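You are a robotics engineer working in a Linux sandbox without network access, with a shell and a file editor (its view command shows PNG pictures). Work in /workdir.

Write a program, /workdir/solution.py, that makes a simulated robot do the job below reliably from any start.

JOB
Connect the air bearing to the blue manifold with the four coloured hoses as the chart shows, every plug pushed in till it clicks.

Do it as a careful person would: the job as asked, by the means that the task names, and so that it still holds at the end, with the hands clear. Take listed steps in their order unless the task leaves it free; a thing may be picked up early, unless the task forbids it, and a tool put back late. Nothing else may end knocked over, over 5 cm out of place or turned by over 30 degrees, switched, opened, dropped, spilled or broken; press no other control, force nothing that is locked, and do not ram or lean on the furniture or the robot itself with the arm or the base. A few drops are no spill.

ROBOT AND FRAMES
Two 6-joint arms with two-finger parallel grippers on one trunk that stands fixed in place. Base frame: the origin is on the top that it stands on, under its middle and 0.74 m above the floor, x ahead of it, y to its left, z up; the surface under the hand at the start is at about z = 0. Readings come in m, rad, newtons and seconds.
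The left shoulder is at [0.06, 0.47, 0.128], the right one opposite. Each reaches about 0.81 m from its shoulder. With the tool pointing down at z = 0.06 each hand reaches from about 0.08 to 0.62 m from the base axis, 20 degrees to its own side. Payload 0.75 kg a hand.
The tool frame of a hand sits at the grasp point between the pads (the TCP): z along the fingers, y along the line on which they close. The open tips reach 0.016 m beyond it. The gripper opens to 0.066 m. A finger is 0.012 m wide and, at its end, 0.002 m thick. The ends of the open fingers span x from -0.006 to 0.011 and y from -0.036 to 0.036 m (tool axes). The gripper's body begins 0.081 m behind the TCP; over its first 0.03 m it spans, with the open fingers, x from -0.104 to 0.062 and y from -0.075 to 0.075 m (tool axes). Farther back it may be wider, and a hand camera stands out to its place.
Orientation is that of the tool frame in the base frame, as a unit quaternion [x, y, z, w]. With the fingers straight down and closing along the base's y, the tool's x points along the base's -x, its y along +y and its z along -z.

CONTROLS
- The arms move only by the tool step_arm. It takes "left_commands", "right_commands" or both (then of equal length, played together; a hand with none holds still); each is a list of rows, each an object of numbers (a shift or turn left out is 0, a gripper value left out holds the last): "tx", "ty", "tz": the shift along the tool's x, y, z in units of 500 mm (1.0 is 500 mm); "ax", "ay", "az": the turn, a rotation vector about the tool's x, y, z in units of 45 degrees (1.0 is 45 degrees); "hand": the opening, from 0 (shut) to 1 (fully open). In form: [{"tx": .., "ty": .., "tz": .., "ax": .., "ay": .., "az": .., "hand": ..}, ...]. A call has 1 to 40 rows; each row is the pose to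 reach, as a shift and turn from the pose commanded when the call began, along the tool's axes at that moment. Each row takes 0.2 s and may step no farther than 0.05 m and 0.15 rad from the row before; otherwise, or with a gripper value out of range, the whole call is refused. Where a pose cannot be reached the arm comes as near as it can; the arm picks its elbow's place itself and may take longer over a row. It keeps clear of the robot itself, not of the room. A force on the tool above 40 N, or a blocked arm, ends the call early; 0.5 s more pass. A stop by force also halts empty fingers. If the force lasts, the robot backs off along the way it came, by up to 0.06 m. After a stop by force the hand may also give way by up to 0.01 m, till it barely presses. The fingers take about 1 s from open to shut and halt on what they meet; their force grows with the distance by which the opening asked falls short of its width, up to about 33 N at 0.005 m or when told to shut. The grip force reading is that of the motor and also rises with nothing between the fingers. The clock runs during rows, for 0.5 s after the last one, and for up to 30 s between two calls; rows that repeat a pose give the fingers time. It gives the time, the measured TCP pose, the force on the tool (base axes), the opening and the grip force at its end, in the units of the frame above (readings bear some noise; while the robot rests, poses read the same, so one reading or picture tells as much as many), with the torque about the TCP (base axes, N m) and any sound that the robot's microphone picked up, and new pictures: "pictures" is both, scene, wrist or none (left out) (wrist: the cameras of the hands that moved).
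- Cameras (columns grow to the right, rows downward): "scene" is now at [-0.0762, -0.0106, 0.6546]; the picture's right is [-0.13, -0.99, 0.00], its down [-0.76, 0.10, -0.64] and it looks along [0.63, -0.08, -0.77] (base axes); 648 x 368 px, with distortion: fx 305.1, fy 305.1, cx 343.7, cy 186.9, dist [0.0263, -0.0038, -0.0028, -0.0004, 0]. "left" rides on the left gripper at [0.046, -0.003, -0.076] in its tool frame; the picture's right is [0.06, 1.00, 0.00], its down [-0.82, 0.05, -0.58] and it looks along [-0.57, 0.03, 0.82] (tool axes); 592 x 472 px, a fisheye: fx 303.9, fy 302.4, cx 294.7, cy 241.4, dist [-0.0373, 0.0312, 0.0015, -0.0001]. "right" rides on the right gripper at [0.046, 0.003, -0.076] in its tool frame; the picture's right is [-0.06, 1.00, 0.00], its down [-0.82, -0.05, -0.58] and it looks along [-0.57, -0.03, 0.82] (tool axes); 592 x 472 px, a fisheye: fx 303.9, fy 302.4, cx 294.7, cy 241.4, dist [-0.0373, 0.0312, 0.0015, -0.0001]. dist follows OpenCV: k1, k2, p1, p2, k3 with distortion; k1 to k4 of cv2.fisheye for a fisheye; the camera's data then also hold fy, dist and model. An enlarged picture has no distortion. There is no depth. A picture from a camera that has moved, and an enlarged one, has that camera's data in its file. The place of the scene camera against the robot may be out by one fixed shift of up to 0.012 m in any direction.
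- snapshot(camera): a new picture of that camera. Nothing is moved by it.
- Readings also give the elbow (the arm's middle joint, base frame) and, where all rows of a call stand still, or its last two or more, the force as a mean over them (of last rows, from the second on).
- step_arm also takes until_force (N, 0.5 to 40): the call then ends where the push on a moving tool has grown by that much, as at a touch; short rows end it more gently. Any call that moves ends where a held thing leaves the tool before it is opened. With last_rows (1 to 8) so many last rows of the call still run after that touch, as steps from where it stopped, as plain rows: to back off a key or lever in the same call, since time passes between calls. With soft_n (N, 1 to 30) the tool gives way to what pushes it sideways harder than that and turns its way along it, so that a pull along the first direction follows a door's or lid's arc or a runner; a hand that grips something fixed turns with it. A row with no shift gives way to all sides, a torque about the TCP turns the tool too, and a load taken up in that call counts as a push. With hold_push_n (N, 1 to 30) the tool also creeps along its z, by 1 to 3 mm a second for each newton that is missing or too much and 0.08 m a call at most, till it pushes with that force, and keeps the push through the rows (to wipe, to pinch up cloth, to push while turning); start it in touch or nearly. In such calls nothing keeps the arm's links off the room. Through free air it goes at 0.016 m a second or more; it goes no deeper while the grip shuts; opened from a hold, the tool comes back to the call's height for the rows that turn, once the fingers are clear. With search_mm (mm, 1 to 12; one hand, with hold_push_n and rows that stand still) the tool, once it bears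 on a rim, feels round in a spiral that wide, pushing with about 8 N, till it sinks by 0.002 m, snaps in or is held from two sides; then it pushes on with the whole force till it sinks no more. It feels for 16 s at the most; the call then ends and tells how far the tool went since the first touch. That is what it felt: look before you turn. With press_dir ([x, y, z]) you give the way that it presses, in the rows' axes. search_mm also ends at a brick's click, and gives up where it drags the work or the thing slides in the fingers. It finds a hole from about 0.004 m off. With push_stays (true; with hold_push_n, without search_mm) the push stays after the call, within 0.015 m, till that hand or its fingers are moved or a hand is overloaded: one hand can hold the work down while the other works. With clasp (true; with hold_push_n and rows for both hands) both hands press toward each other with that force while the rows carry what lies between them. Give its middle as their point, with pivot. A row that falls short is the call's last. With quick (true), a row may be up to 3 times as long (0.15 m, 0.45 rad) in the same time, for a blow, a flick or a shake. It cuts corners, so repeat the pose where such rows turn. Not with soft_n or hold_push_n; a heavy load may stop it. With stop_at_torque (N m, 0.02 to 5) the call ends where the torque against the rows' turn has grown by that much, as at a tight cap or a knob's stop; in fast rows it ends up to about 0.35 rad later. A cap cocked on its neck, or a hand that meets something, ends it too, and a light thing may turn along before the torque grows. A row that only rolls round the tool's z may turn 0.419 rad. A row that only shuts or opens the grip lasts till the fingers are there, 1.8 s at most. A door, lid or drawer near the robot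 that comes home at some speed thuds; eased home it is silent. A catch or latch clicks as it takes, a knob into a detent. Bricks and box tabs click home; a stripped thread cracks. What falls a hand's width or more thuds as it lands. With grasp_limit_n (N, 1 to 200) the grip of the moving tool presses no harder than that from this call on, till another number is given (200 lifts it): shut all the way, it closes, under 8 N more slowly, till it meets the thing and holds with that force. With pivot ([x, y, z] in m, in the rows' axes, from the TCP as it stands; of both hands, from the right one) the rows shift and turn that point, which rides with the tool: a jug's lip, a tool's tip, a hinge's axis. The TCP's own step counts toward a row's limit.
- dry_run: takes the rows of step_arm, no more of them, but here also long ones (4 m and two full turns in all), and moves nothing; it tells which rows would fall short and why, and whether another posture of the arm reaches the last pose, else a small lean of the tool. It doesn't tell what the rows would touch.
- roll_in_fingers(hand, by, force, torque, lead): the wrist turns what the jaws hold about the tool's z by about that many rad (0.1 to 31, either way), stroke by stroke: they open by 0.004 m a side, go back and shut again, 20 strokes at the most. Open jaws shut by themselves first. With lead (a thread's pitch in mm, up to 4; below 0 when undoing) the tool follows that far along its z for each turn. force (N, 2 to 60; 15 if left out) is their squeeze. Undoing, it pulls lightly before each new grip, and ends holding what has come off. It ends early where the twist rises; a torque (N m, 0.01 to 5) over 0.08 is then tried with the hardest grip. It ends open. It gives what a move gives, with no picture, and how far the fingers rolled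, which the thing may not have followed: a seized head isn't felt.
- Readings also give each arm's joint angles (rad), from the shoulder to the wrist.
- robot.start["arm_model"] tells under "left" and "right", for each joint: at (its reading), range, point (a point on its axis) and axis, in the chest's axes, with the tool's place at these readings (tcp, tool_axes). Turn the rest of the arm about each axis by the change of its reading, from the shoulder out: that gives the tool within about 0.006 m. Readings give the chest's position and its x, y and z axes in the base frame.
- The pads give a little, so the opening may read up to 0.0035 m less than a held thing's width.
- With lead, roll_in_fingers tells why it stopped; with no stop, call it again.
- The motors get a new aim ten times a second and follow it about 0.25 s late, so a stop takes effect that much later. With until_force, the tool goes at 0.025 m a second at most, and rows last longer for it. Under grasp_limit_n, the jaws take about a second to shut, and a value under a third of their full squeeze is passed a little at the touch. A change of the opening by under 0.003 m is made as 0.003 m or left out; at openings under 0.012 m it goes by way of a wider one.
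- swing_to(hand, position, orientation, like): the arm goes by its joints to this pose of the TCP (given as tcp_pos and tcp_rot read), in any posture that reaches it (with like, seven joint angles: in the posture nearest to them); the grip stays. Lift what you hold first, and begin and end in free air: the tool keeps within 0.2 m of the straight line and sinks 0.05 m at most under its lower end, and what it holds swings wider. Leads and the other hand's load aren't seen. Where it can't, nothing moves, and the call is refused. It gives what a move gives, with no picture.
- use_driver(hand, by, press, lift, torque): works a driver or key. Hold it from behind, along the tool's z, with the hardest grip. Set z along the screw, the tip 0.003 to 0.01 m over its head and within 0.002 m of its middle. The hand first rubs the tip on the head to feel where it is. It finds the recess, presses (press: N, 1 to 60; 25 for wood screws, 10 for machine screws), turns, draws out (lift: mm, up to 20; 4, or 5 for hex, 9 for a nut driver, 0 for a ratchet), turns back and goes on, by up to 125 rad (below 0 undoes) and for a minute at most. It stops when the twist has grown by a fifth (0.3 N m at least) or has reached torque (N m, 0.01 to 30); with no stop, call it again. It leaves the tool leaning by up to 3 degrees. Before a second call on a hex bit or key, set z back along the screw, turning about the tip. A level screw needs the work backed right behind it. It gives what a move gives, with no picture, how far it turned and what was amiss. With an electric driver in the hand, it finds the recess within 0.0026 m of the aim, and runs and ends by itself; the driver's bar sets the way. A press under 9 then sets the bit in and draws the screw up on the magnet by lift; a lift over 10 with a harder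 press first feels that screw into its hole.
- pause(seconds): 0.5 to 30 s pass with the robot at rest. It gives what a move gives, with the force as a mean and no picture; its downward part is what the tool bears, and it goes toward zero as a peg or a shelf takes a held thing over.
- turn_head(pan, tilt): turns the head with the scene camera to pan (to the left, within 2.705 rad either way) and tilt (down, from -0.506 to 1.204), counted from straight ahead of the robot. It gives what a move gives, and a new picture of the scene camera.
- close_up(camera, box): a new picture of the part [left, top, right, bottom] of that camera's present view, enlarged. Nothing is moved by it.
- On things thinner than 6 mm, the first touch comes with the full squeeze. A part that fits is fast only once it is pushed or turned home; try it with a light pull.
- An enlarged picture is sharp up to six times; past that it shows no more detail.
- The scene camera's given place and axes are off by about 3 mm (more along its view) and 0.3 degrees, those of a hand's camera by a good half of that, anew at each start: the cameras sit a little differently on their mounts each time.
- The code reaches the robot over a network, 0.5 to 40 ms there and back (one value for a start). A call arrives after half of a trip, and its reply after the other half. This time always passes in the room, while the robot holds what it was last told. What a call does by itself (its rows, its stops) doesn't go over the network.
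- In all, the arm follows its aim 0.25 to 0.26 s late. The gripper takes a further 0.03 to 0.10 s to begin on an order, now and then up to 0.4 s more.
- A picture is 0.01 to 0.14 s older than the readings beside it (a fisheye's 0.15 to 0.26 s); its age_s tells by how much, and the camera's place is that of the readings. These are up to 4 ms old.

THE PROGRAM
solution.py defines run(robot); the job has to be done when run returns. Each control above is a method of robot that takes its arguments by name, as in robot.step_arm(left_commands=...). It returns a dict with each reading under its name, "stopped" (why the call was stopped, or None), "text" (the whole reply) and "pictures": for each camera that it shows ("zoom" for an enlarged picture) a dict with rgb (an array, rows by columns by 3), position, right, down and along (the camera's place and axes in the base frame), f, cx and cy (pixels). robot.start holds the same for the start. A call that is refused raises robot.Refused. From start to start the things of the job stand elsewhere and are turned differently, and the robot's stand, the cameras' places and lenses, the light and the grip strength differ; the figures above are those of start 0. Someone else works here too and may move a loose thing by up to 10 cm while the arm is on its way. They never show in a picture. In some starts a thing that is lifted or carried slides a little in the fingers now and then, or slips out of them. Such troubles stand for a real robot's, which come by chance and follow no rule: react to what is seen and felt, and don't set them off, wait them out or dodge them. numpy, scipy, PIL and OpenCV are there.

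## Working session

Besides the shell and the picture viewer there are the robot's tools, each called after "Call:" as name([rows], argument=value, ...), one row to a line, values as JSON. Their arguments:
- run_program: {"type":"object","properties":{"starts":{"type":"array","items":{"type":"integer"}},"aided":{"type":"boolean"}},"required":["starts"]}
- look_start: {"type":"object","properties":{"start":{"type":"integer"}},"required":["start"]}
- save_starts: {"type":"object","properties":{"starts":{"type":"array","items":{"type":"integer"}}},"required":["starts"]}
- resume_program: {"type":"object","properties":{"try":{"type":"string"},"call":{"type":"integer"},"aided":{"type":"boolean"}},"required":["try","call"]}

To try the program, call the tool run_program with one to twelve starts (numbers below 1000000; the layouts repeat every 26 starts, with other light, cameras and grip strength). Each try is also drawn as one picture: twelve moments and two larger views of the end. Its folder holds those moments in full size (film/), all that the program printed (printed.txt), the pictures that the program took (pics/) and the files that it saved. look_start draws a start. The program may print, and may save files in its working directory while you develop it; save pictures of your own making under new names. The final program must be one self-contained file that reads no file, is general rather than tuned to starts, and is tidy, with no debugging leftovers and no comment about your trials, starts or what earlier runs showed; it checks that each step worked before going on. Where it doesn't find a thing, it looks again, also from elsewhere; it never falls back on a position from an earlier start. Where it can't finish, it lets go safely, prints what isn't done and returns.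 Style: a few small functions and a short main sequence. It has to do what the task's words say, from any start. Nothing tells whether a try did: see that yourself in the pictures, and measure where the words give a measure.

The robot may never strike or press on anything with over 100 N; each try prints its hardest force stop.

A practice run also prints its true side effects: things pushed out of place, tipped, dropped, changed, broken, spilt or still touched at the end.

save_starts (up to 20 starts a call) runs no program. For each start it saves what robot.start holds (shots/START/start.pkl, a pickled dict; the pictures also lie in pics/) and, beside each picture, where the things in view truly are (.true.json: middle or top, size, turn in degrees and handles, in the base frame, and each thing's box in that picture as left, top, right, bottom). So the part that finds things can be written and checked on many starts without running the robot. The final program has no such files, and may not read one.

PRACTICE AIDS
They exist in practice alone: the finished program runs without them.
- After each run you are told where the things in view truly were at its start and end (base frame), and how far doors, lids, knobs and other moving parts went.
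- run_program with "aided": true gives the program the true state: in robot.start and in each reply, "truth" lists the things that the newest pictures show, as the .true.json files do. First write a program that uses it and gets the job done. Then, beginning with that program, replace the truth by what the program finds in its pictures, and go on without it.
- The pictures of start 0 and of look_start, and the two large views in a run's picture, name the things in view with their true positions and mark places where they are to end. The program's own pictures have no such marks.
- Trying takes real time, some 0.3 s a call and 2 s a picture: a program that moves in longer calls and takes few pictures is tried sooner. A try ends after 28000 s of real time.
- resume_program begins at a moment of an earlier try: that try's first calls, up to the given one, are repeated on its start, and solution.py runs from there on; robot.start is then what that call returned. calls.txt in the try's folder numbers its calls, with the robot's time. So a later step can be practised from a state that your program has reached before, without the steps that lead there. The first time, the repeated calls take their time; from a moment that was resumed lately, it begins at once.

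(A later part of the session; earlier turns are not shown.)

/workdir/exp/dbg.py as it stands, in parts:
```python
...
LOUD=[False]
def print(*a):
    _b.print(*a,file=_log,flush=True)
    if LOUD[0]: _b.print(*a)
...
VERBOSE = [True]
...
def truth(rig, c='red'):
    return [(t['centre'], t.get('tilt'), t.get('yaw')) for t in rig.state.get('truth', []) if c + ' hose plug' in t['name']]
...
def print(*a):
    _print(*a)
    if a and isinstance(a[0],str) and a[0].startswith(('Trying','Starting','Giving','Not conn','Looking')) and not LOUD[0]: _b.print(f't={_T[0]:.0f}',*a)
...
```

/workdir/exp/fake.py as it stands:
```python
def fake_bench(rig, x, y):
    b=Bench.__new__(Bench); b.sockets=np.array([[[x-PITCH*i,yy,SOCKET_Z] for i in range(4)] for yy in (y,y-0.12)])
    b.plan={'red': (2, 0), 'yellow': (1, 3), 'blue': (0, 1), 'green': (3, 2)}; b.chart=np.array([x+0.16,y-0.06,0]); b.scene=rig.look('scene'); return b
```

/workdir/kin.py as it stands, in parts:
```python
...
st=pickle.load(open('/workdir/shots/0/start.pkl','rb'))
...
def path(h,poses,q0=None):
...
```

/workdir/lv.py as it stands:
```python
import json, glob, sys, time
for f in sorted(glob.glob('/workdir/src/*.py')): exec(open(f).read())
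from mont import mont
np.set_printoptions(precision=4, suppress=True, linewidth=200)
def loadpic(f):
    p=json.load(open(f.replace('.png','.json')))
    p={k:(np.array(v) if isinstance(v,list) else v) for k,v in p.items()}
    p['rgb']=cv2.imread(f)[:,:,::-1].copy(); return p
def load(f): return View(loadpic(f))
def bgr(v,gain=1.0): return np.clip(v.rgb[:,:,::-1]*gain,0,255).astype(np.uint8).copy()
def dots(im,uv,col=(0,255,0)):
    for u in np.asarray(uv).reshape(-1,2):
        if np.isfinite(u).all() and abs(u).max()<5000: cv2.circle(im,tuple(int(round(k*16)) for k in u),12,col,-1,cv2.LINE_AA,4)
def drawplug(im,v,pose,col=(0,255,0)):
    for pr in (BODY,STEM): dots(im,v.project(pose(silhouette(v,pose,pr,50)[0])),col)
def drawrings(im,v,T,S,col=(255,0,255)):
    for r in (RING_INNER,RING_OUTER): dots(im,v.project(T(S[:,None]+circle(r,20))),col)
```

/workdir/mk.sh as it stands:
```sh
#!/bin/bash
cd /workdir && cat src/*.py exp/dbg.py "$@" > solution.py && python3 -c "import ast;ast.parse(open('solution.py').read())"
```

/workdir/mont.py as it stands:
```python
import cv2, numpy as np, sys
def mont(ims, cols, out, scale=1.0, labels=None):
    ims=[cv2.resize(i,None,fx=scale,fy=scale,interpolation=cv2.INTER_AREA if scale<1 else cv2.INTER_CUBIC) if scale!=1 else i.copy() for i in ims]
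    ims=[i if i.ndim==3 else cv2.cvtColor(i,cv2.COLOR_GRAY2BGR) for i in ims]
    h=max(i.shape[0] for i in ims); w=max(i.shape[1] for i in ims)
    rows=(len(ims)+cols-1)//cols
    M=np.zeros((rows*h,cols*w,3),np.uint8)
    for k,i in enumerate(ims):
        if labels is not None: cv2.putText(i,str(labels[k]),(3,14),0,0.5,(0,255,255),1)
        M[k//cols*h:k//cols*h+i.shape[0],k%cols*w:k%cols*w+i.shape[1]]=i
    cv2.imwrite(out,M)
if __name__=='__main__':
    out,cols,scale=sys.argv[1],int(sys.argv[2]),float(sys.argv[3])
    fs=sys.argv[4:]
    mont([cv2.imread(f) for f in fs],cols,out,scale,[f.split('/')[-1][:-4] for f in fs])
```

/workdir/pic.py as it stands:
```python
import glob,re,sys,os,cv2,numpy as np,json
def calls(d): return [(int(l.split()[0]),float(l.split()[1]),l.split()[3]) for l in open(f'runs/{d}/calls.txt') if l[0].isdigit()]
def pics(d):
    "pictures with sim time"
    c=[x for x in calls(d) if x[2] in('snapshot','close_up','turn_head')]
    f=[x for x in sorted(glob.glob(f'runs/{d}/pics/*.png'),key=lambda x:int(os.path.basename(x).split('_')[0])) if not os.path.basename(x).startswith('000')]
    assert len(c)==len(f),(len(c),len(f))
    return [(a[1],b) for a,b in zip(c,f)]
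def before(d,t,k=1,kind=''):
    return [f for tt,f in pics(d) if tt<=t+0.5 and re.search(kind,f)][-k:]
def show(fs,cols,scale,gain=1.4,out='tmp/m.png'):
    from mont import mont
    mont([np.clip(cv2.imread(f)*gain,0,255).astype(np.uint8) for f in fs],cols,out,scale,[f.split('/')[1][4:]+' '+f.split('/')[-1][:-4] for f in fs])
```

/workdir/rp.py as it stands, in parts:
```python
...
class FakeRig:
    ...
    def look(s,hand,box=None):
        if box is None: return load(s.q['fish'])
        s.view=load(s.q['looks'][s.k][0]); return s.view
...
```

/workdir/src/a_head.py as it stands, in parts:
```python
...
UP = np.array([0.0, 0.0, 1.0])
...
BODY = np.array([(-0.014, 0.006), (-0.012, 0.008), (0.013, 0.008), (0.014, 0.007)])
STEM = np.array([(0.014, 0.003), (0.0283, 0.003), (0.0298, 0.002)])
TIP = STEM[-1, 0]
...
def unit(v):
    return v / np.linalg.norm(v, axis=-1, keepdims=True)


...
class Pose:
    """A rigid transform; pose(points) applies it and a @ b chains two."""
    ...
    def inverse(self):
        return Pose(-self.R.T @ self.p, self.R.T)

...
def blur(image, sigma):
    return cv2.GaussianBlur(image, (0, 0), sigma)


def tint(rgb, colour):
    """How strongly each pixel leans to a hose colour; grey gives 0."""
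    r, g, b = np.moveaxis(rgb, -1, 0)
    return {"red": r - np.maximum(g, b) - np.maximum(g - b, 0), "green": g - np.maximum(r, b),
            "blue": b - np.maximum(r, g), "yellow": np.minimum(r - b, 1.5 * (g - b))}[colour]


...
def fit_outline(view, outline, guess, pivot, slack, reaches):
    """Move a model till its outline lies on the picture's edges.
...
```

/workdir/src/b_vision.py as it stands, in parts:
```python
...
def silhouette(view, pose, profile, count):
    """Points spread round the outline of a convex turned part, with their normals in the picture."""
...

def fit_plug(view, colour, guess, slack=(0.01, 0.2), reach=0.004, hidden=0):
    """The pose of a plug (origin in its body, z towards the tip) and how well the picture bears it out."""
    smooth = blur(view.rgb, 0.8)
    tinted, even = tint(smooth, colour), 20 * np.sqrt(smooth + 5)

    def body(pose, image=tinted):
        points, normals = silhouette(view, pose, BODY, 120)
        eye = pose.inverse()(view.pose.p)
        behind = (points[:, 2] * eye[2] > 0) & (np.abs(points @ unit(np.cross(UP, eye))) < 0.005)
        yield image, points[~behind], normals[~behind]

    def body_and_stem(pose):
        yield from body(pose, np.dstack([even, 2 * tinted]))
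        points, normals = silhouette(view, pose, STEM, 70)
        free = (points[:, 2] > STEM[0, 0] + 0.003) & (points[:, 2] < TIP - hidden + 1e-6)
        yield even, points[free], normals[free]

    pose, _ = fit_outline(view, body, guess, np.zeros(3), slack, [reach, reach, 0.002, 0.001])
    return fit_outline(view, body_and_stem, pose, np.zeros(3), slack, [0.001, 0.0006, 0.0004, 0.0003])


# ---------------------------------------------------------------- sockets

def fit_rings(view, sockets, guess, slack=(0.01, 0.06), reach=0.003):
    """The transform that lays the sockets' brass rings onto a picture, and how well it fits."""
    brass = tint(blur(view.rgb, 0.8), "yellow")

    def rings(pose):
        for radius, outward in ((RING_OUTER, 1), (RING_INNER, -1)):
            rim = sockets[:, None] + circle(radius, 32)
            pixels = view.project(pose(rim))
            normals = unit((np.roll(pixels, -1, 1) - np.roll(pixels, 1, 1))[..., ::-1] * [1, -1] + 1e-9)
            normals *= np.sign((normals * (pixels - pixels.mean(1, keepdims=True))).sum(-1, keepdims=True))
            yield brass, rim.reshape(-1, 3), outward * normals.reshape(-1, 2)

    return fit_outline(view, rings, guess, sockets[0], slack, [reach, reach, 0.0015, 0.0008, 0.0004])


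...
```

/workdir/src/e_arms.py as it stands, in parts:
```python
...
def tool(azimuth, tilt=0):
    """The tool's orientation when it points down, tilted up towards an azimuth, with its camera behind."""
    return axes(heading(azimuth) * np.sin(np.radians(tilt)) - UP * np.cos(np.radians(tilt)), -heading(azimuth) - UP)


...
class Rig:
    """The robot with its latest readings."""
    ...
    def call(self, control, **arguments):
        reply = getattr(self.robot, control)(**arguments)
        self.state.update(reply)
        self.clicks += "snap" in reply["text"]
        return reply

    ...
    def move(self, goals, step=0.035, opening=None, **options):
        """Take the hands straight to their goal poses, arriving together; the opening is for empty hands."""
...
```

```bash
cd /workdir && python3 - <<'EOF'
import re
s=open('src/b_vision.py').read()
a=s.index('def fit_plug'); b=s.index('# ---------------------------------------------------------------- sockets')
s=s[:a]+'''def body_outline(view, pose):
    """The outline of a plug's body without the part that its stem or hose hides."""
    points, normals = silhouette(view, pose, BODY, 120)
    eye = pose.inverse()(view.pose.p)
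    behind = (points[:, 2] * eye[2] > 0) & (np.abs(points @ unit(np.cross(UP, eye))) < 0.005)
    return points[~behind], normals[~behind]


def track_plug(view, colour, guess, slack=(0.002, 0.1), hidden=0):
    """The pose of a plug (origin in its body, z towards the tip) from a close guess, and how well it fits."""
    smooth = blur(view.rgb, 0.8)
    even = 20 * np.sqrt(smooth + 5)
    tinted = np.dstack([even, 2 * tint(smooth, colour)])

    def outline(pose):
        yield tinted, *body_outline(view, pose)
        points, normals = silhouette(view, pose, STEM, 70)
        free = (points[:, 2] > STEM[0, 0] + 0.003) & (points[:, 2] < TIP - hidden + 1e-6)
        yield even, points[free], normals[free]

    return fit_outline(view, outline, guess, -0.006 * UP, slack, [0.0013, 0.001, 0.0006, 0.0004, 0.0003])


def fit_plug(view, colour, guess, slack=(0.01, 0.2), reach=0.004, hidden=0):
    """The same from a rough guess."""
    tinted = tint(blur(view.rgb, 0.8), colour)
    pose, _ = fit_outline(view, lambda pose: [(tinted, *body_outline(view, pose))], guess, np.zeros(3), slack,
                          [reach, reach, 0.002, 0.001])
    return track_plug(view, colour, pose, slack, hidden)


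'''+s[b:]
s=s.replace("def fit_rings(view, sockets, guess, slack=(0.01, 0.06), reach=0.003):","def fit_rings(view, sockets, guess, reaches=(0.003, 0.003, 0.0015, 0.0008, 0.0004)):")
s=s.replace("sockets[0], slack, [reach, reach, 0.0015, 0.0008, 0.0004])","sockets[0], (0.01, 0.06), reaches)")
open('src/b_vision.py','w').write(s)
EOF
cat > t15.py <<'EOF'
import pic
fs=[]
for d,t in (('0',255.6),('0',299.8),('2',30),('2',141),('2',154.8),('2',210.7),('4',45),('3',34),('3',240)):
    fs+=pic.before('028_start'+d,t,1,'left|right')
pic.show(fs,3,1.0)
EOF
python3 t15.py; python3 plog.py 028_start4 | head -14 | cut -c1-200; for s in 5 6 7; do grep -c Trying runs/028_start$s/printed.txt; done
```

```text
===== red t=2.3
 held: l[L89 a0 r-0 z10 NO]
t=31.4 Trying again: the red plug is not where it was expected.
 held: l[L89 a0 r-1 z10 NO]
t=33.5 Trying again: the red plug is not where it was expected.
 held: l[L91 a1 r-0 z8 NO]
t=35.7 Trying again: the red plug is not where it was expected.
 held: l[L92 a1 r-0 z8 NO]
t=37.8 Trying again: the red plug is not where it was expected.
 held: l[L90 a1 r-0 z9 NO]
t=40.1 Trying again: the red plug is not where it was expected.
 held: l[L93 a1 r-0 z8 NO] l[L90 a1 r-0 z9 NO] r[L77 a-4 r3 z4 NO] r[L81 a-3 r3 z4 NO]
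t=55.5 Trying again: the red plug is not where it was expected.
1
1
0
```

View /workdir/tmp/m.png

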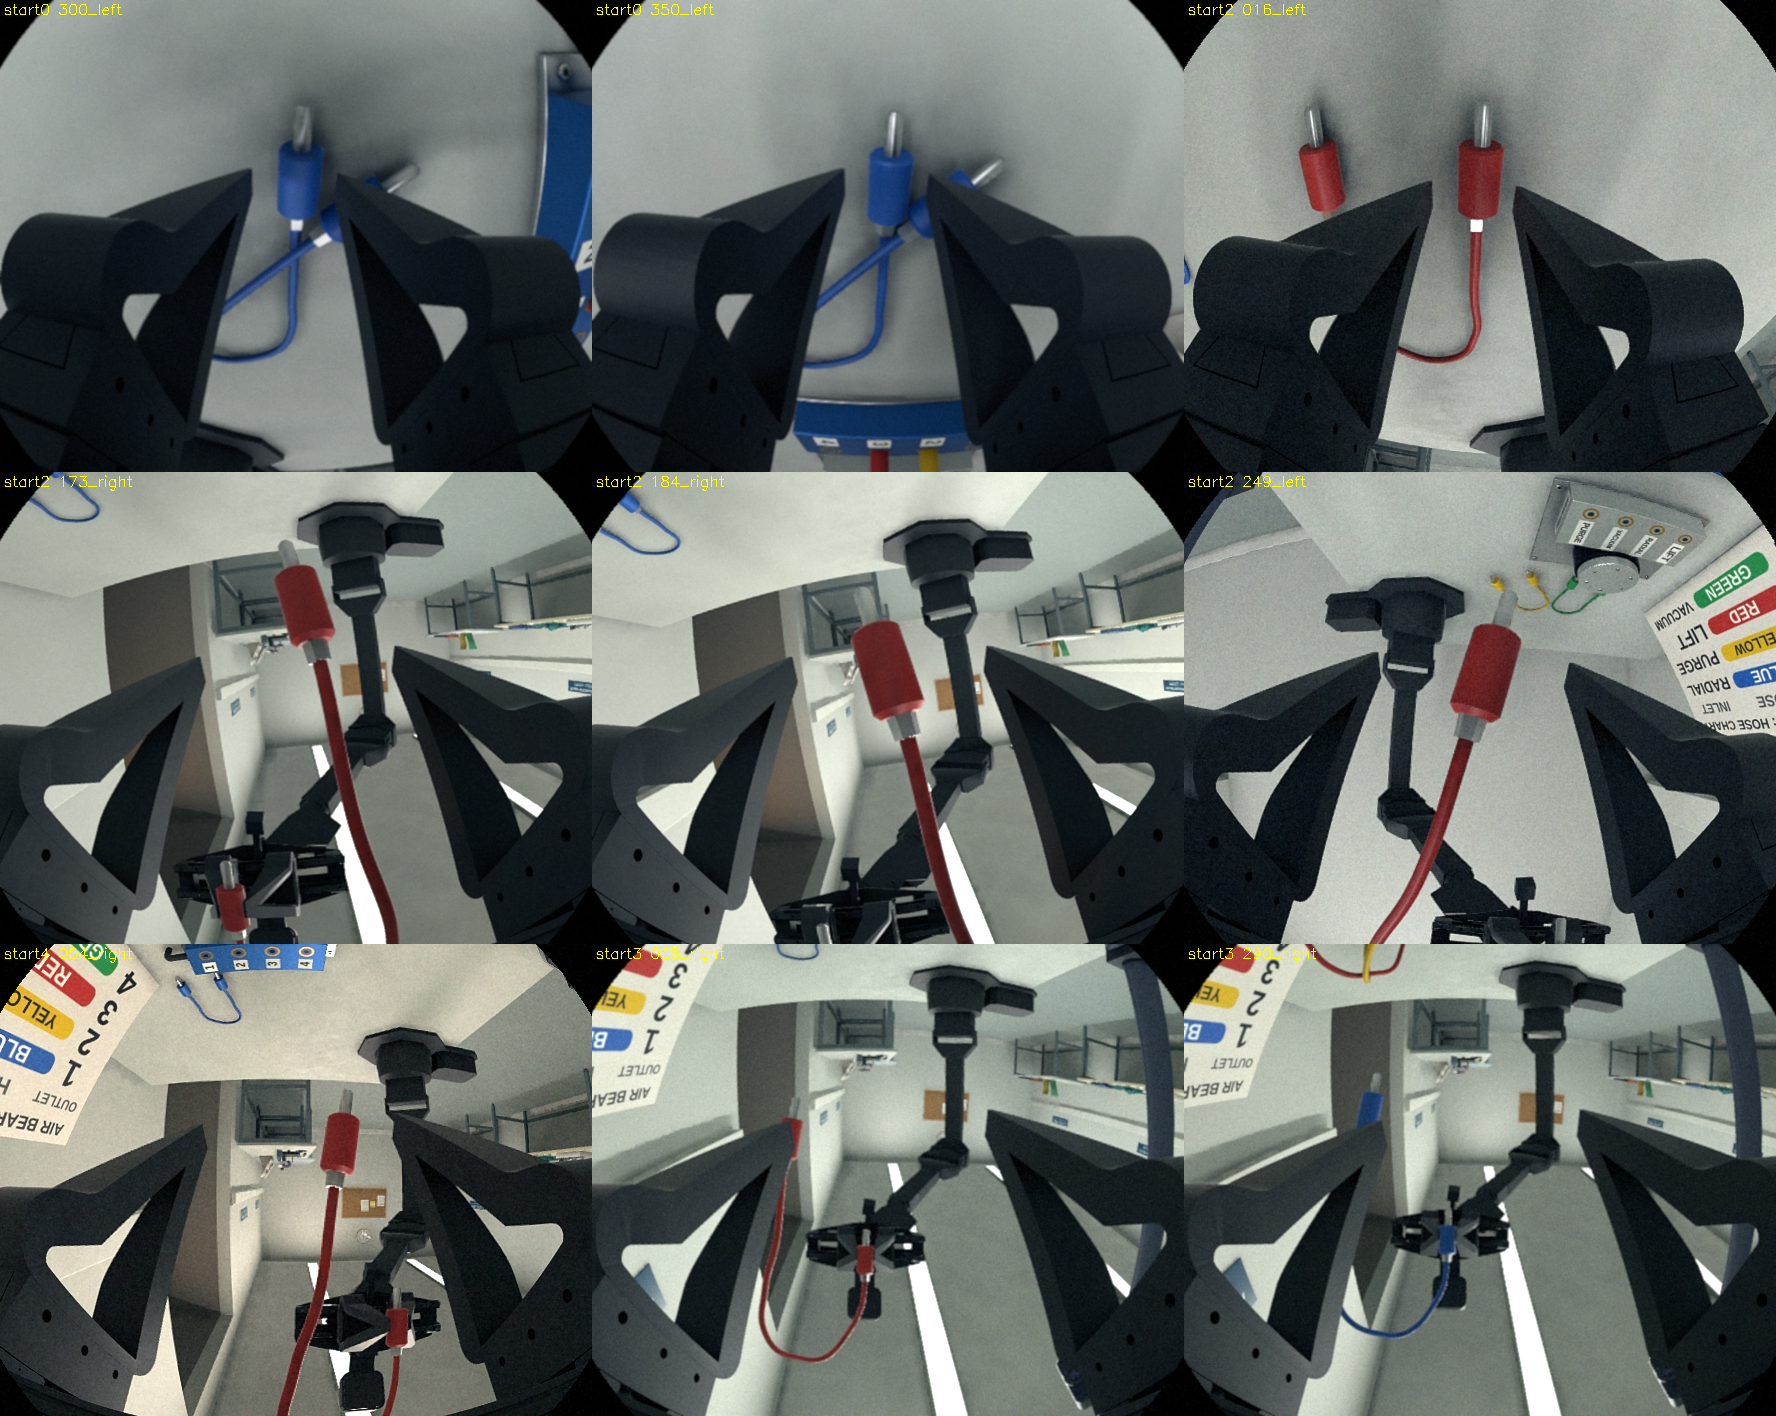

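```bash
cd /workdir && for s in 0 1 2 4 5 6; do echo $s $(grep -E "^t=" runs/028_start$s/printed.txt | sed -E 's/Trying again: the (.*) plug is not where.*/NF-\1/; s/Trying again: the fingers missed the (.*) plug./MISS-\1/' | cut -c1-40); done
cat > t15.py <<'EOF'
import pic
fs=[]
for d,t,k in (('0',258,1),('1',169,2),('2',41,2),('2',143,1),('2',157,1),('2',213,1),('4',34,1),('4',58,1),('2',278,1),('2',287,1)):
    fs+=pic.before('028_start'+d,t,k,'left|right')
pic.show(fs,4,0.8)
EOF
python3 t15.py
```

```text
0 t=118 Starting over: the fingers missed t=257 NF-blue t=259 NF-blue t=261 NF-blue t=263 NF-blue t=266 NF-blue t=268 NF-blue t=268 Starting over: the blue hose does t=301 NF-blue t=303 NF-blue t=305 NF-blue t=308 NF-blue t=310 NF-blue t=312 NF-blue t=312 Starting over: the blue hose does
1 t=169 MISS-yellow t=309 Trying again: the blue plug does n t=310 Starting over: a move was stopped t=311 Giving up: a move was stopped (sto t=311 Not connected: blue, green
2 t=42 MISS-red t=54 MISS-red t=66 MISS-red t=79 MISS-red t=91 MISS-red t=104 MISS-red t=105 Starting over: the red hose does n t=141 NF-red t=156 NF-red t=158 NF-red t=160 NF-red t=163 NF-red t=165 NF-red t=165 Starting over: the red hose does n t=212 NF-red t=214 NF-red t=216 NF-red t=219 NF-red t=221 NF-red t=223 NF-red t=223 Starting over: the red hose does n t=244 Starting over: a move was stopped t=278 MISS-red t=284 NF-red t=289 NF-red t=315 MISS-red t=327 MISS-red t=339 MISS-red t=339 Starting over: the red hose does n t=536 Trying again: the blue plug does n t=575 Trying again: a move was stopped ( t=577 Starting over: a move was stopped t=697 Starting over: the red plug is not t=784 Trying again: the green plug does t=786 Starting over: a move was stopped t=787 Giving up: a move was stopped (sto t=787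 Not connected: red, green
4 t=31 NF-red t=34 NF-red t=37 NF-red t=39 NF-red t=41 NF-red t=56 NF-red t=56 Starting over: the red hose does no t=387 Trying again: the blue plug does n t=388 Starting over: a move was stopped t=389 Giving up: a move was stopped (sto t=389 Not connected: blue, green
5 t=367 Trying again: the green plug does
6 t=295 Trying again: the blue plug does n t=296 Starting over: a move was stopped t=298 Giving up: a move was stopped (sto t=298 Not connected: blue, green
```

View /workdir/tmp/m.png

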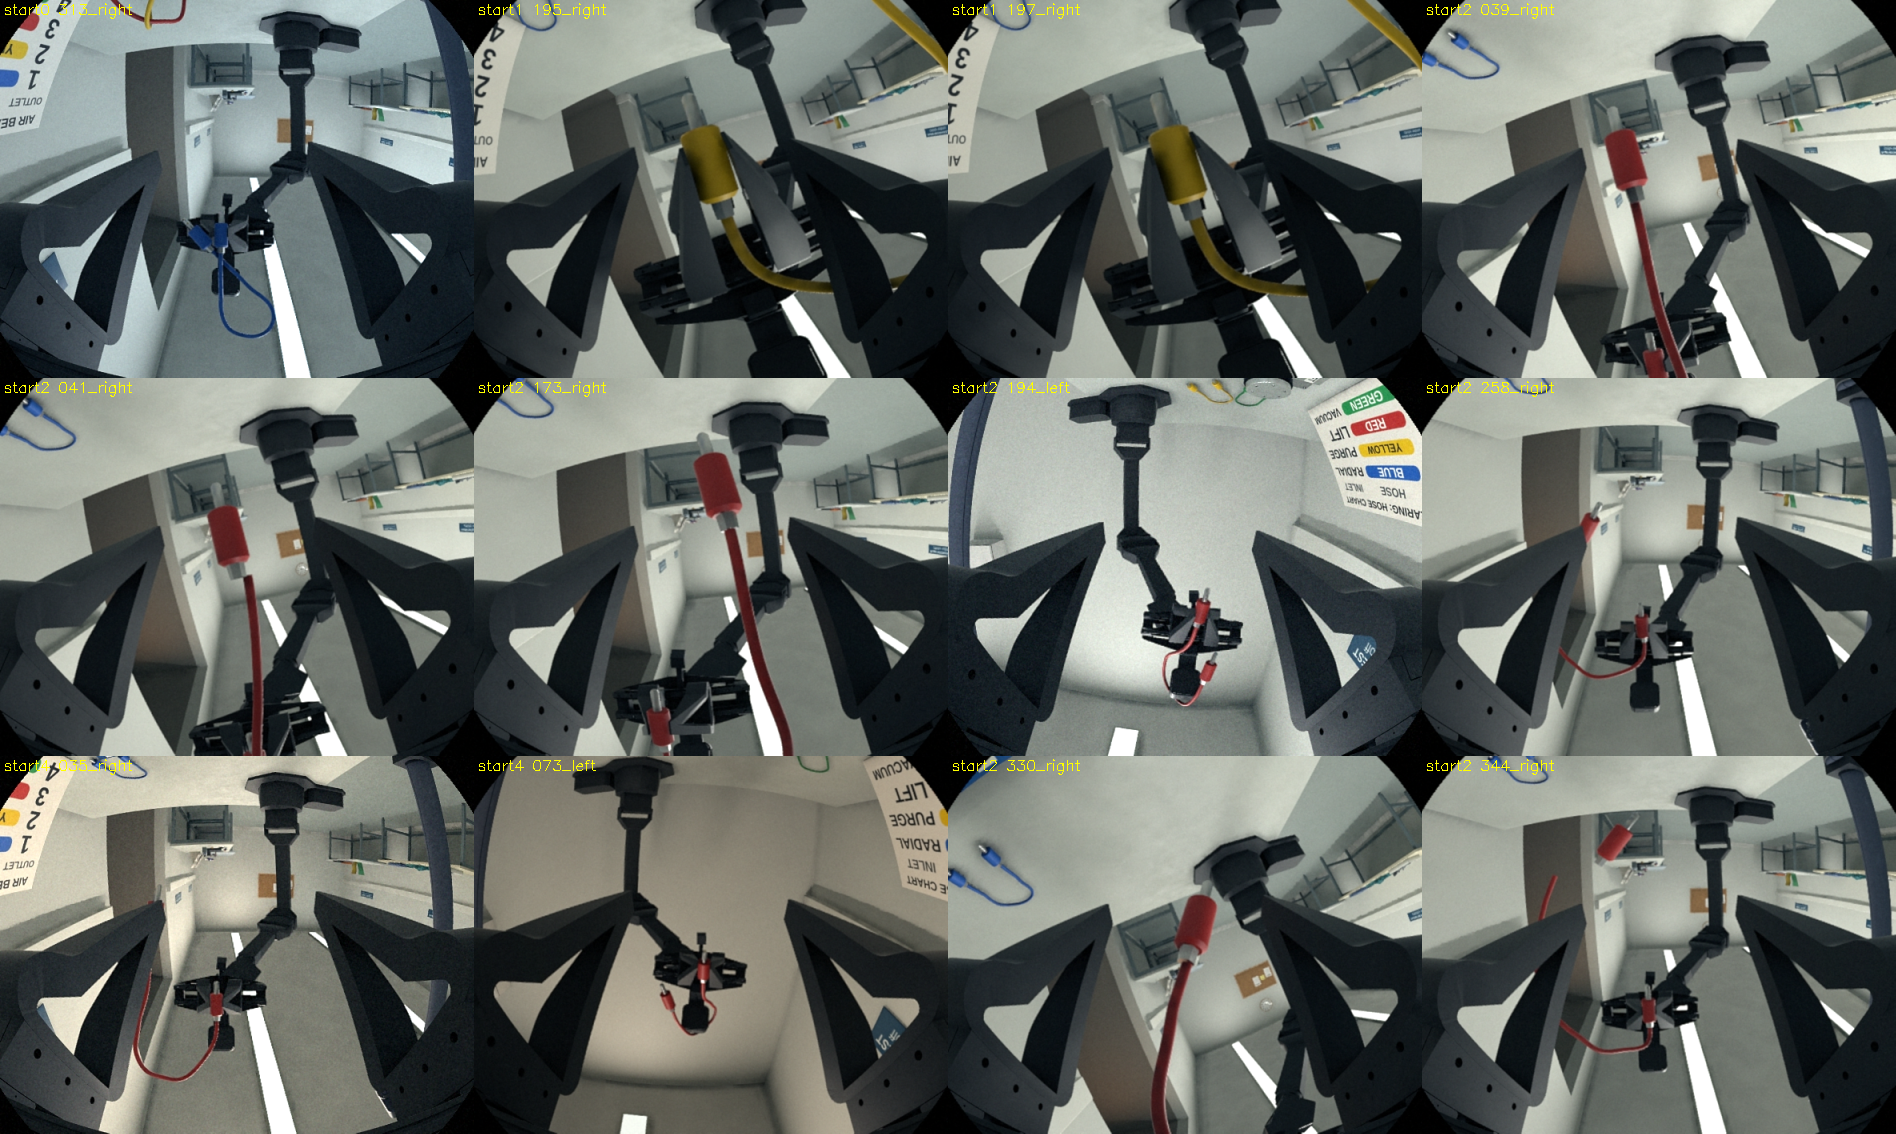

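```bash
cd /workdir && sed -n '/^t=2[0-9]\.[0-9] /,/Trying/p' runs/028_start2/log.txt | head -30 | cut -c1-170; echo; grep -B14 -m1 "missed" runs/028_start1/log.txt | cut -c1-170; echo; grep -B16 -m1 "missed" runs/028_start0/log.txt | cut -c1-170
```

```text
t=22.9 l [0.246 0.235 0.342] err [ 1.2 -0.2  4.1] 0.5° F [4.1, -5.9, 3.5] op 0.0146 q [0.01 1.94 0.98]
t=26.3 l [0.25  0.271 0.34 ] err [0.1 0.5 0.3] 0.4° F [5.3, -7.2, 8.8] op 0.0146 q [ 0.    1.93 -0.76]
t=28.6 l [0.25  0.223 0.419] err [ 0.3  3.  -1.4] 0.5° F [6.3, -3.2, 6.7] op 0.0146 q [ 0.85  1.48 -1.04]
    fit_plug [0.249 0.212 0.413] [-0.032  0.047 -0.998] q 0.45
    fit_plug [0.249 0.216 0.414] [-0.014  0.623 -0.782] q 0.70
    held_plug left p [-0.1 -1.4  8.1] z [ 0.998 -0.018 -0.059] lean 93 above -0.1 ok False
t=32.2 l [0.248 0.042 0.42 ] err [-2.1  2.  -0.4] 0.5° F [-3.7, 7.6, -7.7] op 0.0146 q [ 0.74  0.93 -0.82]
t=32.2 r [ 0.257 -0.14   0.304] err [-0.8 -0.5  1.8] 1.0° F [0.4, 0.5, 5.3] op 0.0659 q [ 1.51  0.93 -1.78]
    fit_plug [ 0.221 -0.024  0.296] [ 0.074  0.364 -0.928] q 0.70
t=34.7 r [ 0.22  -0.076  0.295] err [-0.5 -1.9 -6.2] 0.7° F [-5.2, -7.5, -4.3] op 0.0659 q [ 1.34  0.74 -1.36]
    fit_plug [ 0.218 -0.036  0.279] [ 0.005  0.319 -0.948] q 0.54
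t=35.8 r [ 0.217 -0.053  0.285] err [-0.5 -0.5  0.5] 0.2° F [-4.8, -7.5, -4.4] op 0.0659 q [ 1.31  0.72 -1.28]
    fit_plug [ 0.219 -0.035  0.272] [-0.02  0.24 -0.97] q 0.66
t=36.9 r [ 0.219 -0.039  0.276] err [-0.2  0.  -0.9] 0.6° F [-4.4, -8.7, -2.4] op 0.0659 q [ 1.31  0.7  -1.29]
    fit_plug [ 0.227 -0.018  0.264] [-0.028  0.206 -0.978] q 0.53
t=37.9 r [ 0.228 -0.022  0.269] err [0.1 0.8 0.1] 0.1° F [-6.8, -8.0, -2.6] op 0.0659 q [ 1.35  0.68 -1.33]
    fit_plug [0.243 0.009 0.26 ] [-0.009  0.251 -0.968] q 0.63
t=39.0 r [0.245 0.004 0.266] err [1.8 0.1 0.3] 0.3° F [-6.3, -8.6, -3.3] op 0.0659 q [ 1.35  0.68 -1.32]
    fit_plug [0.249 0.037 0.26 ] [-0.046  0.276 -0.96 ] q 0.66
    grip right 0.0 25.0
    grip right 0.03 0.0
Trying again: the fingers missed the red plug.

t=151.3 l [0.249 0.038 0.413] err [-0.8 -2.3 -7.4] 0.4° F [-1.2, 1.8, -5.8] op 0.0145 q [ 0.46  1.25 -0.57]
t=151.3 r [ 0.26  -0.127  0.294] err [-3.   0.9  3.9] 1.0° F [0.8, 1.2, 5.0] op 0.0653 q [ 1.57  0.91 -1.86]
    fit_plug [0.239 0.012 0.372] [-0.124  0.282 -0.951] q 0.38
t=153.9 r [ 0.244 -0.04   0.372] err [ 3.9 -2.  -5.2] 0.5° F [-6.0, -6.3, -6.5] op 0.0653 q [ 1.03  0.96 -0.78]
    fit_plug [0.242 0.012 0.369] [-0.064  0.347 -0.936] q 0.25
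    fit_plug [0.246 0.04  0.385] [-0.05   0.087 -0.995] q 0.56
t=155.3 r [0.246 0.026 0.394] err [-0.2  1.6  2.8] 0.5° F [-7.2, -11.0, -9.3] op 0.0653 q [ 0.7   1.18 -0.47]
    fit_plug [0.251 0.037 0.389] [-0.047 -0.086 -0.995] q 0.51
t=156.3 r [0.253 0.034 0.395] err [ 0.8 -0.4 -0.4] 0.3° F [-8.2, -12.7, -11.3] op 0.0653 q [ 0.69  1.19 -0.45]
    fit_plug [0.251 0.038 0.39 ] [-0.04  -0.109 -0.993] q 0.49
t=157.3 r [0.251 0.035 0.395] err [-0.6 -0.3 -1. ] 0.4° F [-6.7, -11.2, -9.6] op 0.0653 q [ 0.68  1.19 -0.44]
    fit_plug [0.251 0.038 0.389] [-0.047 -0.104 -0.993] q 0.66
    grip right 0.0366 32.4
    grip right 0.0363 32.3
Trying again: the fingers missed the yellow plug.

===== yellow
t=107.7 r [ 0.27  -0.358  0.278] err [ 0.2 -0.9  7.5] 1.1° F [0.6, 0.4, 5.1] op 0.066 q [-0.01  1.72  0.73]
t=110.0 r [ 0.261 -0.264  0.138] err [ 0.7 -1.5  0.2] 0.4° F [1.0, 1.2, 5.0] op 0.066 q [-0.    1.24  2.05]
    fit_plug [ 0.238 -0.258  0.001] [-0.218  0.975  0.05 ] q 0.67
t=111.5 r [ 0.24  -0.258  0.061] err [ 1.9  0.4 -0.2] 0.3° F [2.2, 2.1, 5.2] op 0.04 q [0.   0.96 2.21]
    fit_plug [ 0.246 -0.264  0.002] [-0.215  0.976 -0.02 ] q 0.66
t=112.5 r [ 0.244 -0.262  0.033] err [-2.   1.3  0.5] 0.6° F [-0.5, 2.1, 4.2] op 0.028 q [-0.    0.85  2.21]
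    fit_plug [ 0.249 -0.264  0.003] [-0.21   0.978 -0.006] q 0.70
t=113.5 r [ 0.248 -0.265  0.031] err [-1.2 -1.2 -1.7] 0.3° F [-1.0, -1.4, 2.7] op 0.028 q [0.   0.85 2.18]
    fit_plug [ 0.25  -0.264  0.004] [-0.211  0.977 -0.002] q 0.69
t=114.8 r [ 0.251 -0.263  0.017] err [0.9 0.8 2.9] 0.2° F [-2.3, -2.7, 12.4] op 0.0284 q [-0.    0.8   2.18]
t=115.7 r [ 0.251 -0.263  0.017] err [1.3 0.8 2.9] 0.5° F [-1.7, -1.1, 24.1] op 0.0288 q [0.   0.79 2.17]
t=116.6 r [ 0.252 -0.263  0.017] err [1.6 0.7 2.8] 0.6° F [-2.6, -5.1, 33.4] op 0.0292 q [0.   0.79 2.17]
   >> step_arm ['stopped in row 1 (right hand): the force on the tool passed its limit at 50 N (the readings are from after the stop); the commanded pose is now the measu
    grip right 0.026 0.0
    grip right 0.03 0.1
Starting over: the fingers missed the yellow plug.
```

```bash
cd /workdir && cat kin.py; grep -n "held_plug\|^t=.* [lr] \[0.2.*0.4[0-9]*\] " runs/028_start2/log.txt | head -3; awk '$2>27 && $2<34' runs/028_start2/calls.txt;  awk '$2>26 && $2<34' runs/028_start3/calls.txt; awk '$2>24 && $2<32' runs/028_start4/calls.txt
```

```text
from lv import *
import pickle
st=pickle.load(open('/workdir/shots/0/start.pkl','rb'))
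def fk(h,q):
    m=st['arm_model'][h]; T=Pose()
    for i in range(7):
        a=np.array(m['axis'][i]); 
        if np.linalg.norm(a)<.5: continue
        T=T@Pose().turned(turn(a*(q[i]-m['at'][i])),np.array(m['point'][i]))
    return (T@Pose(m['tcp'],np.array(m['tool_axes']).T)).shifted([0,0,0.128])
def ik(h,P,q0):
    def res(q):
        F=fk(h,q); return np.r_[(F.p-P.p)*5,Rotation.from_matrix(F.R@P.R.T).as_rotvec(),q[2]]
    r=least_squares(res,q0,method='lm'); return r.x,np.linalg.norm(r.fun)
def path(h,poses,q0=None):
    q=np.array(st['arm_model'][h]['at']) if q0 is None else q0; out=[]; A=fk(h,q); Q=[]
    for B in poses:
        w=Rotation.from_matrix(A.R.T@B.R).as_rotvec()
        for f in np.linspace(0,1,6)[1:]:
            q,e=ik(h,Pose(A.p+(B.p-A.p)*f,A.R@turn(w*f)),q); Q.append(q)
        out.append((q,e)); A=B
    return out,np.array(Q)
21:t=28.6 l [0.25  0.223 0.419] err [ 0.3  3.  -1.4] 0.5° F [6.3, -3.2, 6.7] op 0.0146 q [ 0.85  1.48 -1.04]
24:    held_plug left p [-0.1 -1.4  8.1] z [ 0.998 -0.018 -0.059] lean 93 above -0.1 ok False
25:t=32.2 l [0.248 0.042 0.42 ] err [-2.1  2.  -0.4] 0.5° F [-3.7, 7.6, -7.7] op 0.0146 q [ 0.74  0.93 -0.82]
22 28.6 s step_arm
23 28.7 s close_up
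24 32.2 s step_arm
25 33.2 s pause
26 33.3 s snapshot
19 27.1 s step_arm
20 29.5 s step_arm
21 29.5 s close_up
22 33.1 s step_arm
20 25.1 s step_arm
21 25.1 s close_up
22 28.6 s step_arm
23 29.6 s pause
24 29.6 s snapshot
25 31.4 s step_arm
26 31.5 s snapshot
27 31.6 s close_up
```

```bash
cd /workdir && cat > t21.py <<'EOF'
from kin import *
np.set_printoptions(precision=2)
print(np.array(st['arm_model']['left']['range']).T)
for z in (0.3,0.34,0.38):
  for y in (0.04,0.09):
    for tilt in (-15,0,15,30):
        o,Q=path('left',[Pose([0.25,0.27,0.34],tool(-90)),Pose([0.25,y,z],tool(-90,tilt))]); print(z,y,tilt,o[-1][0],round(o[-1][1],3))
EOF
python3 t21.py
```

```text
[[-3.05 -1.82  0.    0.03 -3.05 -1.83 -3.05]
 [ 3.05  1.22  0.    3.11  3.05  2.2   3.05]]
0.3 0.04 -15 [ 1.2   0.75  0.    0.2  -0.15  2.37 -0.47] 0.115
0.3 0.04 0 [ 1.15  0.56  0.    0.49 -0.    2.09 -0.42] 0.0
0.3 0.04 15 [ 1.11  0.27  0.    0.99  0.12  1.65 -0.44] 0.0
0.3 0.04 30 [ 1.05  0.09  0.    1.31  0.26  1.29 -0.54] 0.0
0.3 0.09 -15 [ 1.16  0.54  0.    0.55 -0.14  2.29 -0.49] 0.0
0.3 0.09 0 [ 1.11  0.29  0.    0.94 -0.    1.92 -0.46] 0.0
0.3 0.09 15 [ 1.05  0.1   0.    1.23  0.13  1.59 -0.51] 0.0
0.3 0.09 30 [ 0.97 -0.06  0.    1.49  0.3   1.28 -0.62] 0.0
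0.34 0.04 -15 [ 1.2   0.68  0.    0.2  -0.16  2.38 -0.49] 0.216
0.34 0.04 0 [ 1.15  0.65  0.    0.2  -0.    2.25 -0.42] 0.076
0.34 0.04 15 [ 1.11  0.36  0.    0.71  0.12  1.84 -0.42] 0.0
0.34 0.04 30 [ 1.05  0.12  0.    1.13  0.25  1.43 -0.5 ] 0.0
0.34 0.09 -15 [ 1.16  0.66  0.    0.2  -0.18  2.49 -0.55] 0.068
0.34 0.09 0 [ 1.11  0.39  0.    0.63 -0.    2.12 -0.46] 0.0
0.34 0.09 15 [ 1.05  0.15  0.    1.02  0.13  1.74 -0.49] 0.0
0.34 0.09 30 [ 0.97 -0.03  0.    1.32  0.29  1.41 -0.58] 0.0
0.38 0.04 -15 [ 1.2   0.62  0.    0.2  -0.17  2.38 -0.5 ] 0.324
0.38 0.04 0 [ 1.15  0.59  0.    0.2  -0.    2.25 -0.42] 0.185
0.38 0.04 15 [ 1.1   0.56  0.    0.2   0.14  2.13 -0.38] 0.032
0.38 0.04 30 [ 1.05  0.2   0.    0.88  0.25  1.6  -0.46] 0.0
0.38 0.09 -15 [ 1.16  0.59  0.    0.2  -0.2   2.49 -0.56] 0.184
0.38 0.09 0 [ 1.11  0.55  0.    0.2  -0.    2.36 -0.46] 0.059
0.38 0.09 15 [ 1.05  0.25  0.    0.73  0.14  1.94 -0.46] 0.0
0.38 0.09 30 [ 0.97  0.02  0.    1.11  0.28  1.56 -0.53] 0.0
```

```bash
cd /workdir && cat > exp/e30.py <<'EOF'
def run(robot):
    LOUD[0]=True; VERBOSE[0]=False
    rig=Rig(robot)
    rig.move({'right':Pose([0.25,-0.2,0.22],tool(90,70))},opening=0.066)
    for tilt in (65,45,25,5,45):
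        rig.move({'left':Pose([0.25,0.08,0.34],tool(-90,tilt))})
        rig.call('pause',seconds=1)
        rig.look('right'); rig.look('scene',[220,40,400,200])
        print(tilt,truth(rig))
EOF
./mk.sh exp/fake.py exp/e30.py
```

```text
(no output)
```

Call:
resume_program(try="028_start2", call=22, aided=true)

```text
start 2: the program ran to its end; ended at 48 s after 21 calls; force stops 0; side effects: ab red a is still touched; picture: runs/029_start2/film.png
truly, at the start (base frame, m): blue test hose middle [0.482, 0.216, 0.004]; blue hose plug middle [0.439, 0.129, 0.008], turned 160.0 degrees; blue hose plug middle [0.503, 0.121, 0.008], turned 172.0 degrees; yellow test hose middle [0.29, -0.441, 0.004]; yellow hose plug middle [0.221, -0.373, 0.008], turned -157.0 degrees; yellow hose plug middle [0.279, -0.345, 0.008], turned 31.0 degrees; red test hose middle [0.25, 0.221, 0.004]; red hose plug middle [0.234, 0.126, 0.008], turned 10.0 degrees; red hose plug middle [0.297, 0.136, 0.008], turned -172.0 degrees; green test hose middle [0.376, -0.436, 0.004]; green hose plug middle [0.352, -0.342, 0.008], turned 171.0 degrees; green hose plug middle [0.416, -0.347, 0.008], turned 168.0 degrees; hose chart middle [0.64, -0.221, 0.133], turned -89.0 degrees
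truly, at the end (base frame, m): blue test hose middle [0.482, 0.216, 0.004]; blue hose plug middle [0.439, 0.129, 0.008], turned 160.0 degrees; blue hose plug middle [0.503, 0.121, 0.008], turned 172.0 degrees; yellow test hose middle [0.29, -0.441, 0.004]; yellow hose plug middle [0.221, -0.373, 0.008], turned -157.0 degrees; yellow hose plug middle [0.279, -0.345, 0.008], turned 31.0 degrees; red test hose middle [0.242, -0.02, 0.267]; red hose plug middle [0.253, 0.079, 0.311], turned 97.0 degrees; red hose plug middle [0.22, -0.005, 0.129], turned 179.0 degrees; green test hose middle [0.376, -0.436, 0.004]; green hose plug middle [0.352, -0.342, 0.008], turned 171.0 degrees; green hose plug middle [0.416, -0.347, 0.008], turned 168.0 degrees; hose chart middle [0.64, -0.221, 0.133], turned -89.0 degrees
65 [([0.246, 0.074, 0.321], 31, 94.0), ([0.188, 0.023, 0.189], 19, 144.0)]
45 [([0.252, 0.08, 0.313], 51, 97.0), ([0.22, -0.002, 0.134], 17, 177.0)]
25 [([0.256, 0.086, 0.322], 71, 108.0), ([0.22, 0.0, 0.111], 18, -164.0)]
5 [([0.254, 0.089, 0.327], 90, -176.0), ([0.22, 0.0, 0.111], 18, -164.0)]
45 [([0.253, 0.079, 0.311], 52, 97.0), ([0.22, -0.005, 0.129], 16, 179.0)]
```

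Call:
resume_program(try="028_start4", call=20, aided=true)

```text
start 4: the program ran to its end; ended at 44 s after 21 calls; force stops 0; side effects: ab red b is still touched; picture: runs/030_start4/film.png
truly, at the start (base frame, m): blue test hose middle [0.457, 0.324, 0.004]; blue hose plug middle [0.436, 0.23, 0.008], turned 174.0 degrees; blue hose plug middle [0.5, 0.237, 0.008], turned -175.0 degrees; yellow test hose middle [0.278, -0.213, 0.004]; yellow hose plug middle [0.199, -0.157, 0.008], turned -148.0 degrees; yellow hose plug middle [0.25, -0.12, 0.008], turned 8.0 degrees; red test hose middle [0.234, 0.327, 0.004]; red hose plug middle [0.161, 0.265, 0.008], turned -30.0 degrees; red hose plug middle [0.216, 0.232, 0.008], turned 148.0 degrees; green test hose middle [0.499, -0.292, 0.004]; green hose plug middle [0.424, -0.231, 0.008], turned -152.0 degrees; green hose plug middle [0.478, -0.198, 0.008], turned -155.0 degrees; hose chart middle [0.65, 0.021, 0.133], turned -86.0 degrees
truly, at the end (base frame, m): blue test hose middle [0.457, 0.324, 0.004]; blue hose plug middle [0.436, 0.23, 0.008], turned 174.0 degrees; blue hose plug middle [0.5, 0.237, 0.008], turned -175.0 degrees; yellow test hose middle [0.278, -0.213, 0.004]; yellow hose plug middle [0.199, -0.157, 0.008], turned -148.0 degrees; yellow hose plug middle [0.25, -0.12, 0.008], turned 8.0 degrees; red test hose middle [0.272, -0.026, 0.309]; red hose plug middle [0.29, -0.01, 0.174], turned 19.0 degrees; red hose plug middle [0.247, 0.068, 0.334], turned 95.0 degrees; green test hose middle [0.499, -0.292, 0.004]; green hose plug middle [0.424, -0.231, 0.008], turned -152.0 degrees; green hose plug middle [0.478, -0.198, 0.008], turned -155.0 degrees
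65 [([0.305, 0.036, 0.23], 17, 60.0), ([0.25, 0.072, 0.341], 22, 95.0)]
45 [([0.295, 0.001, 0.187], 17, 28.0), ([0.245, 0.07, 0.337], 41, 95.0)]
25 [([0.289, -0.011, 0.15], 17, 3.0), ([0.243, 0.071, 0.337], 60, 97.0)]
5 [([0.287, -0.013, 0.113], 18, -18.0), ([0.243, 0.072, 0.335], 80, 108.0)]
45 [([0.29, -0.01, 0.174], 14, 19.0), ([0.247, 0.068, 0.334], 42, 95.0)]
```

```bash
cd /workdir && python3 - <<'EOF'
import glob,cv2,numpy as np
from mont import mont
ims=[];n=[]
for d in ('029_start2','030_start4'):
    for kind in ('right','zoom'):
        fs=[f for f in sorted(glob.glob(f'runs/{d}/pics/*{kind}.png')) if '000_' not in f][-5:-1]
        ims+=[cv2.resize(np.clip(cv2.imread(f)*1.4,0,255).astype(np.uint8),(450,380)) for f in fs]; n+=[f'{d} {t}' for t in (65,45,25,5)]
mont(ims,4,'tmp/m.png',1,n)
EOF
```

```text
(no output)
```

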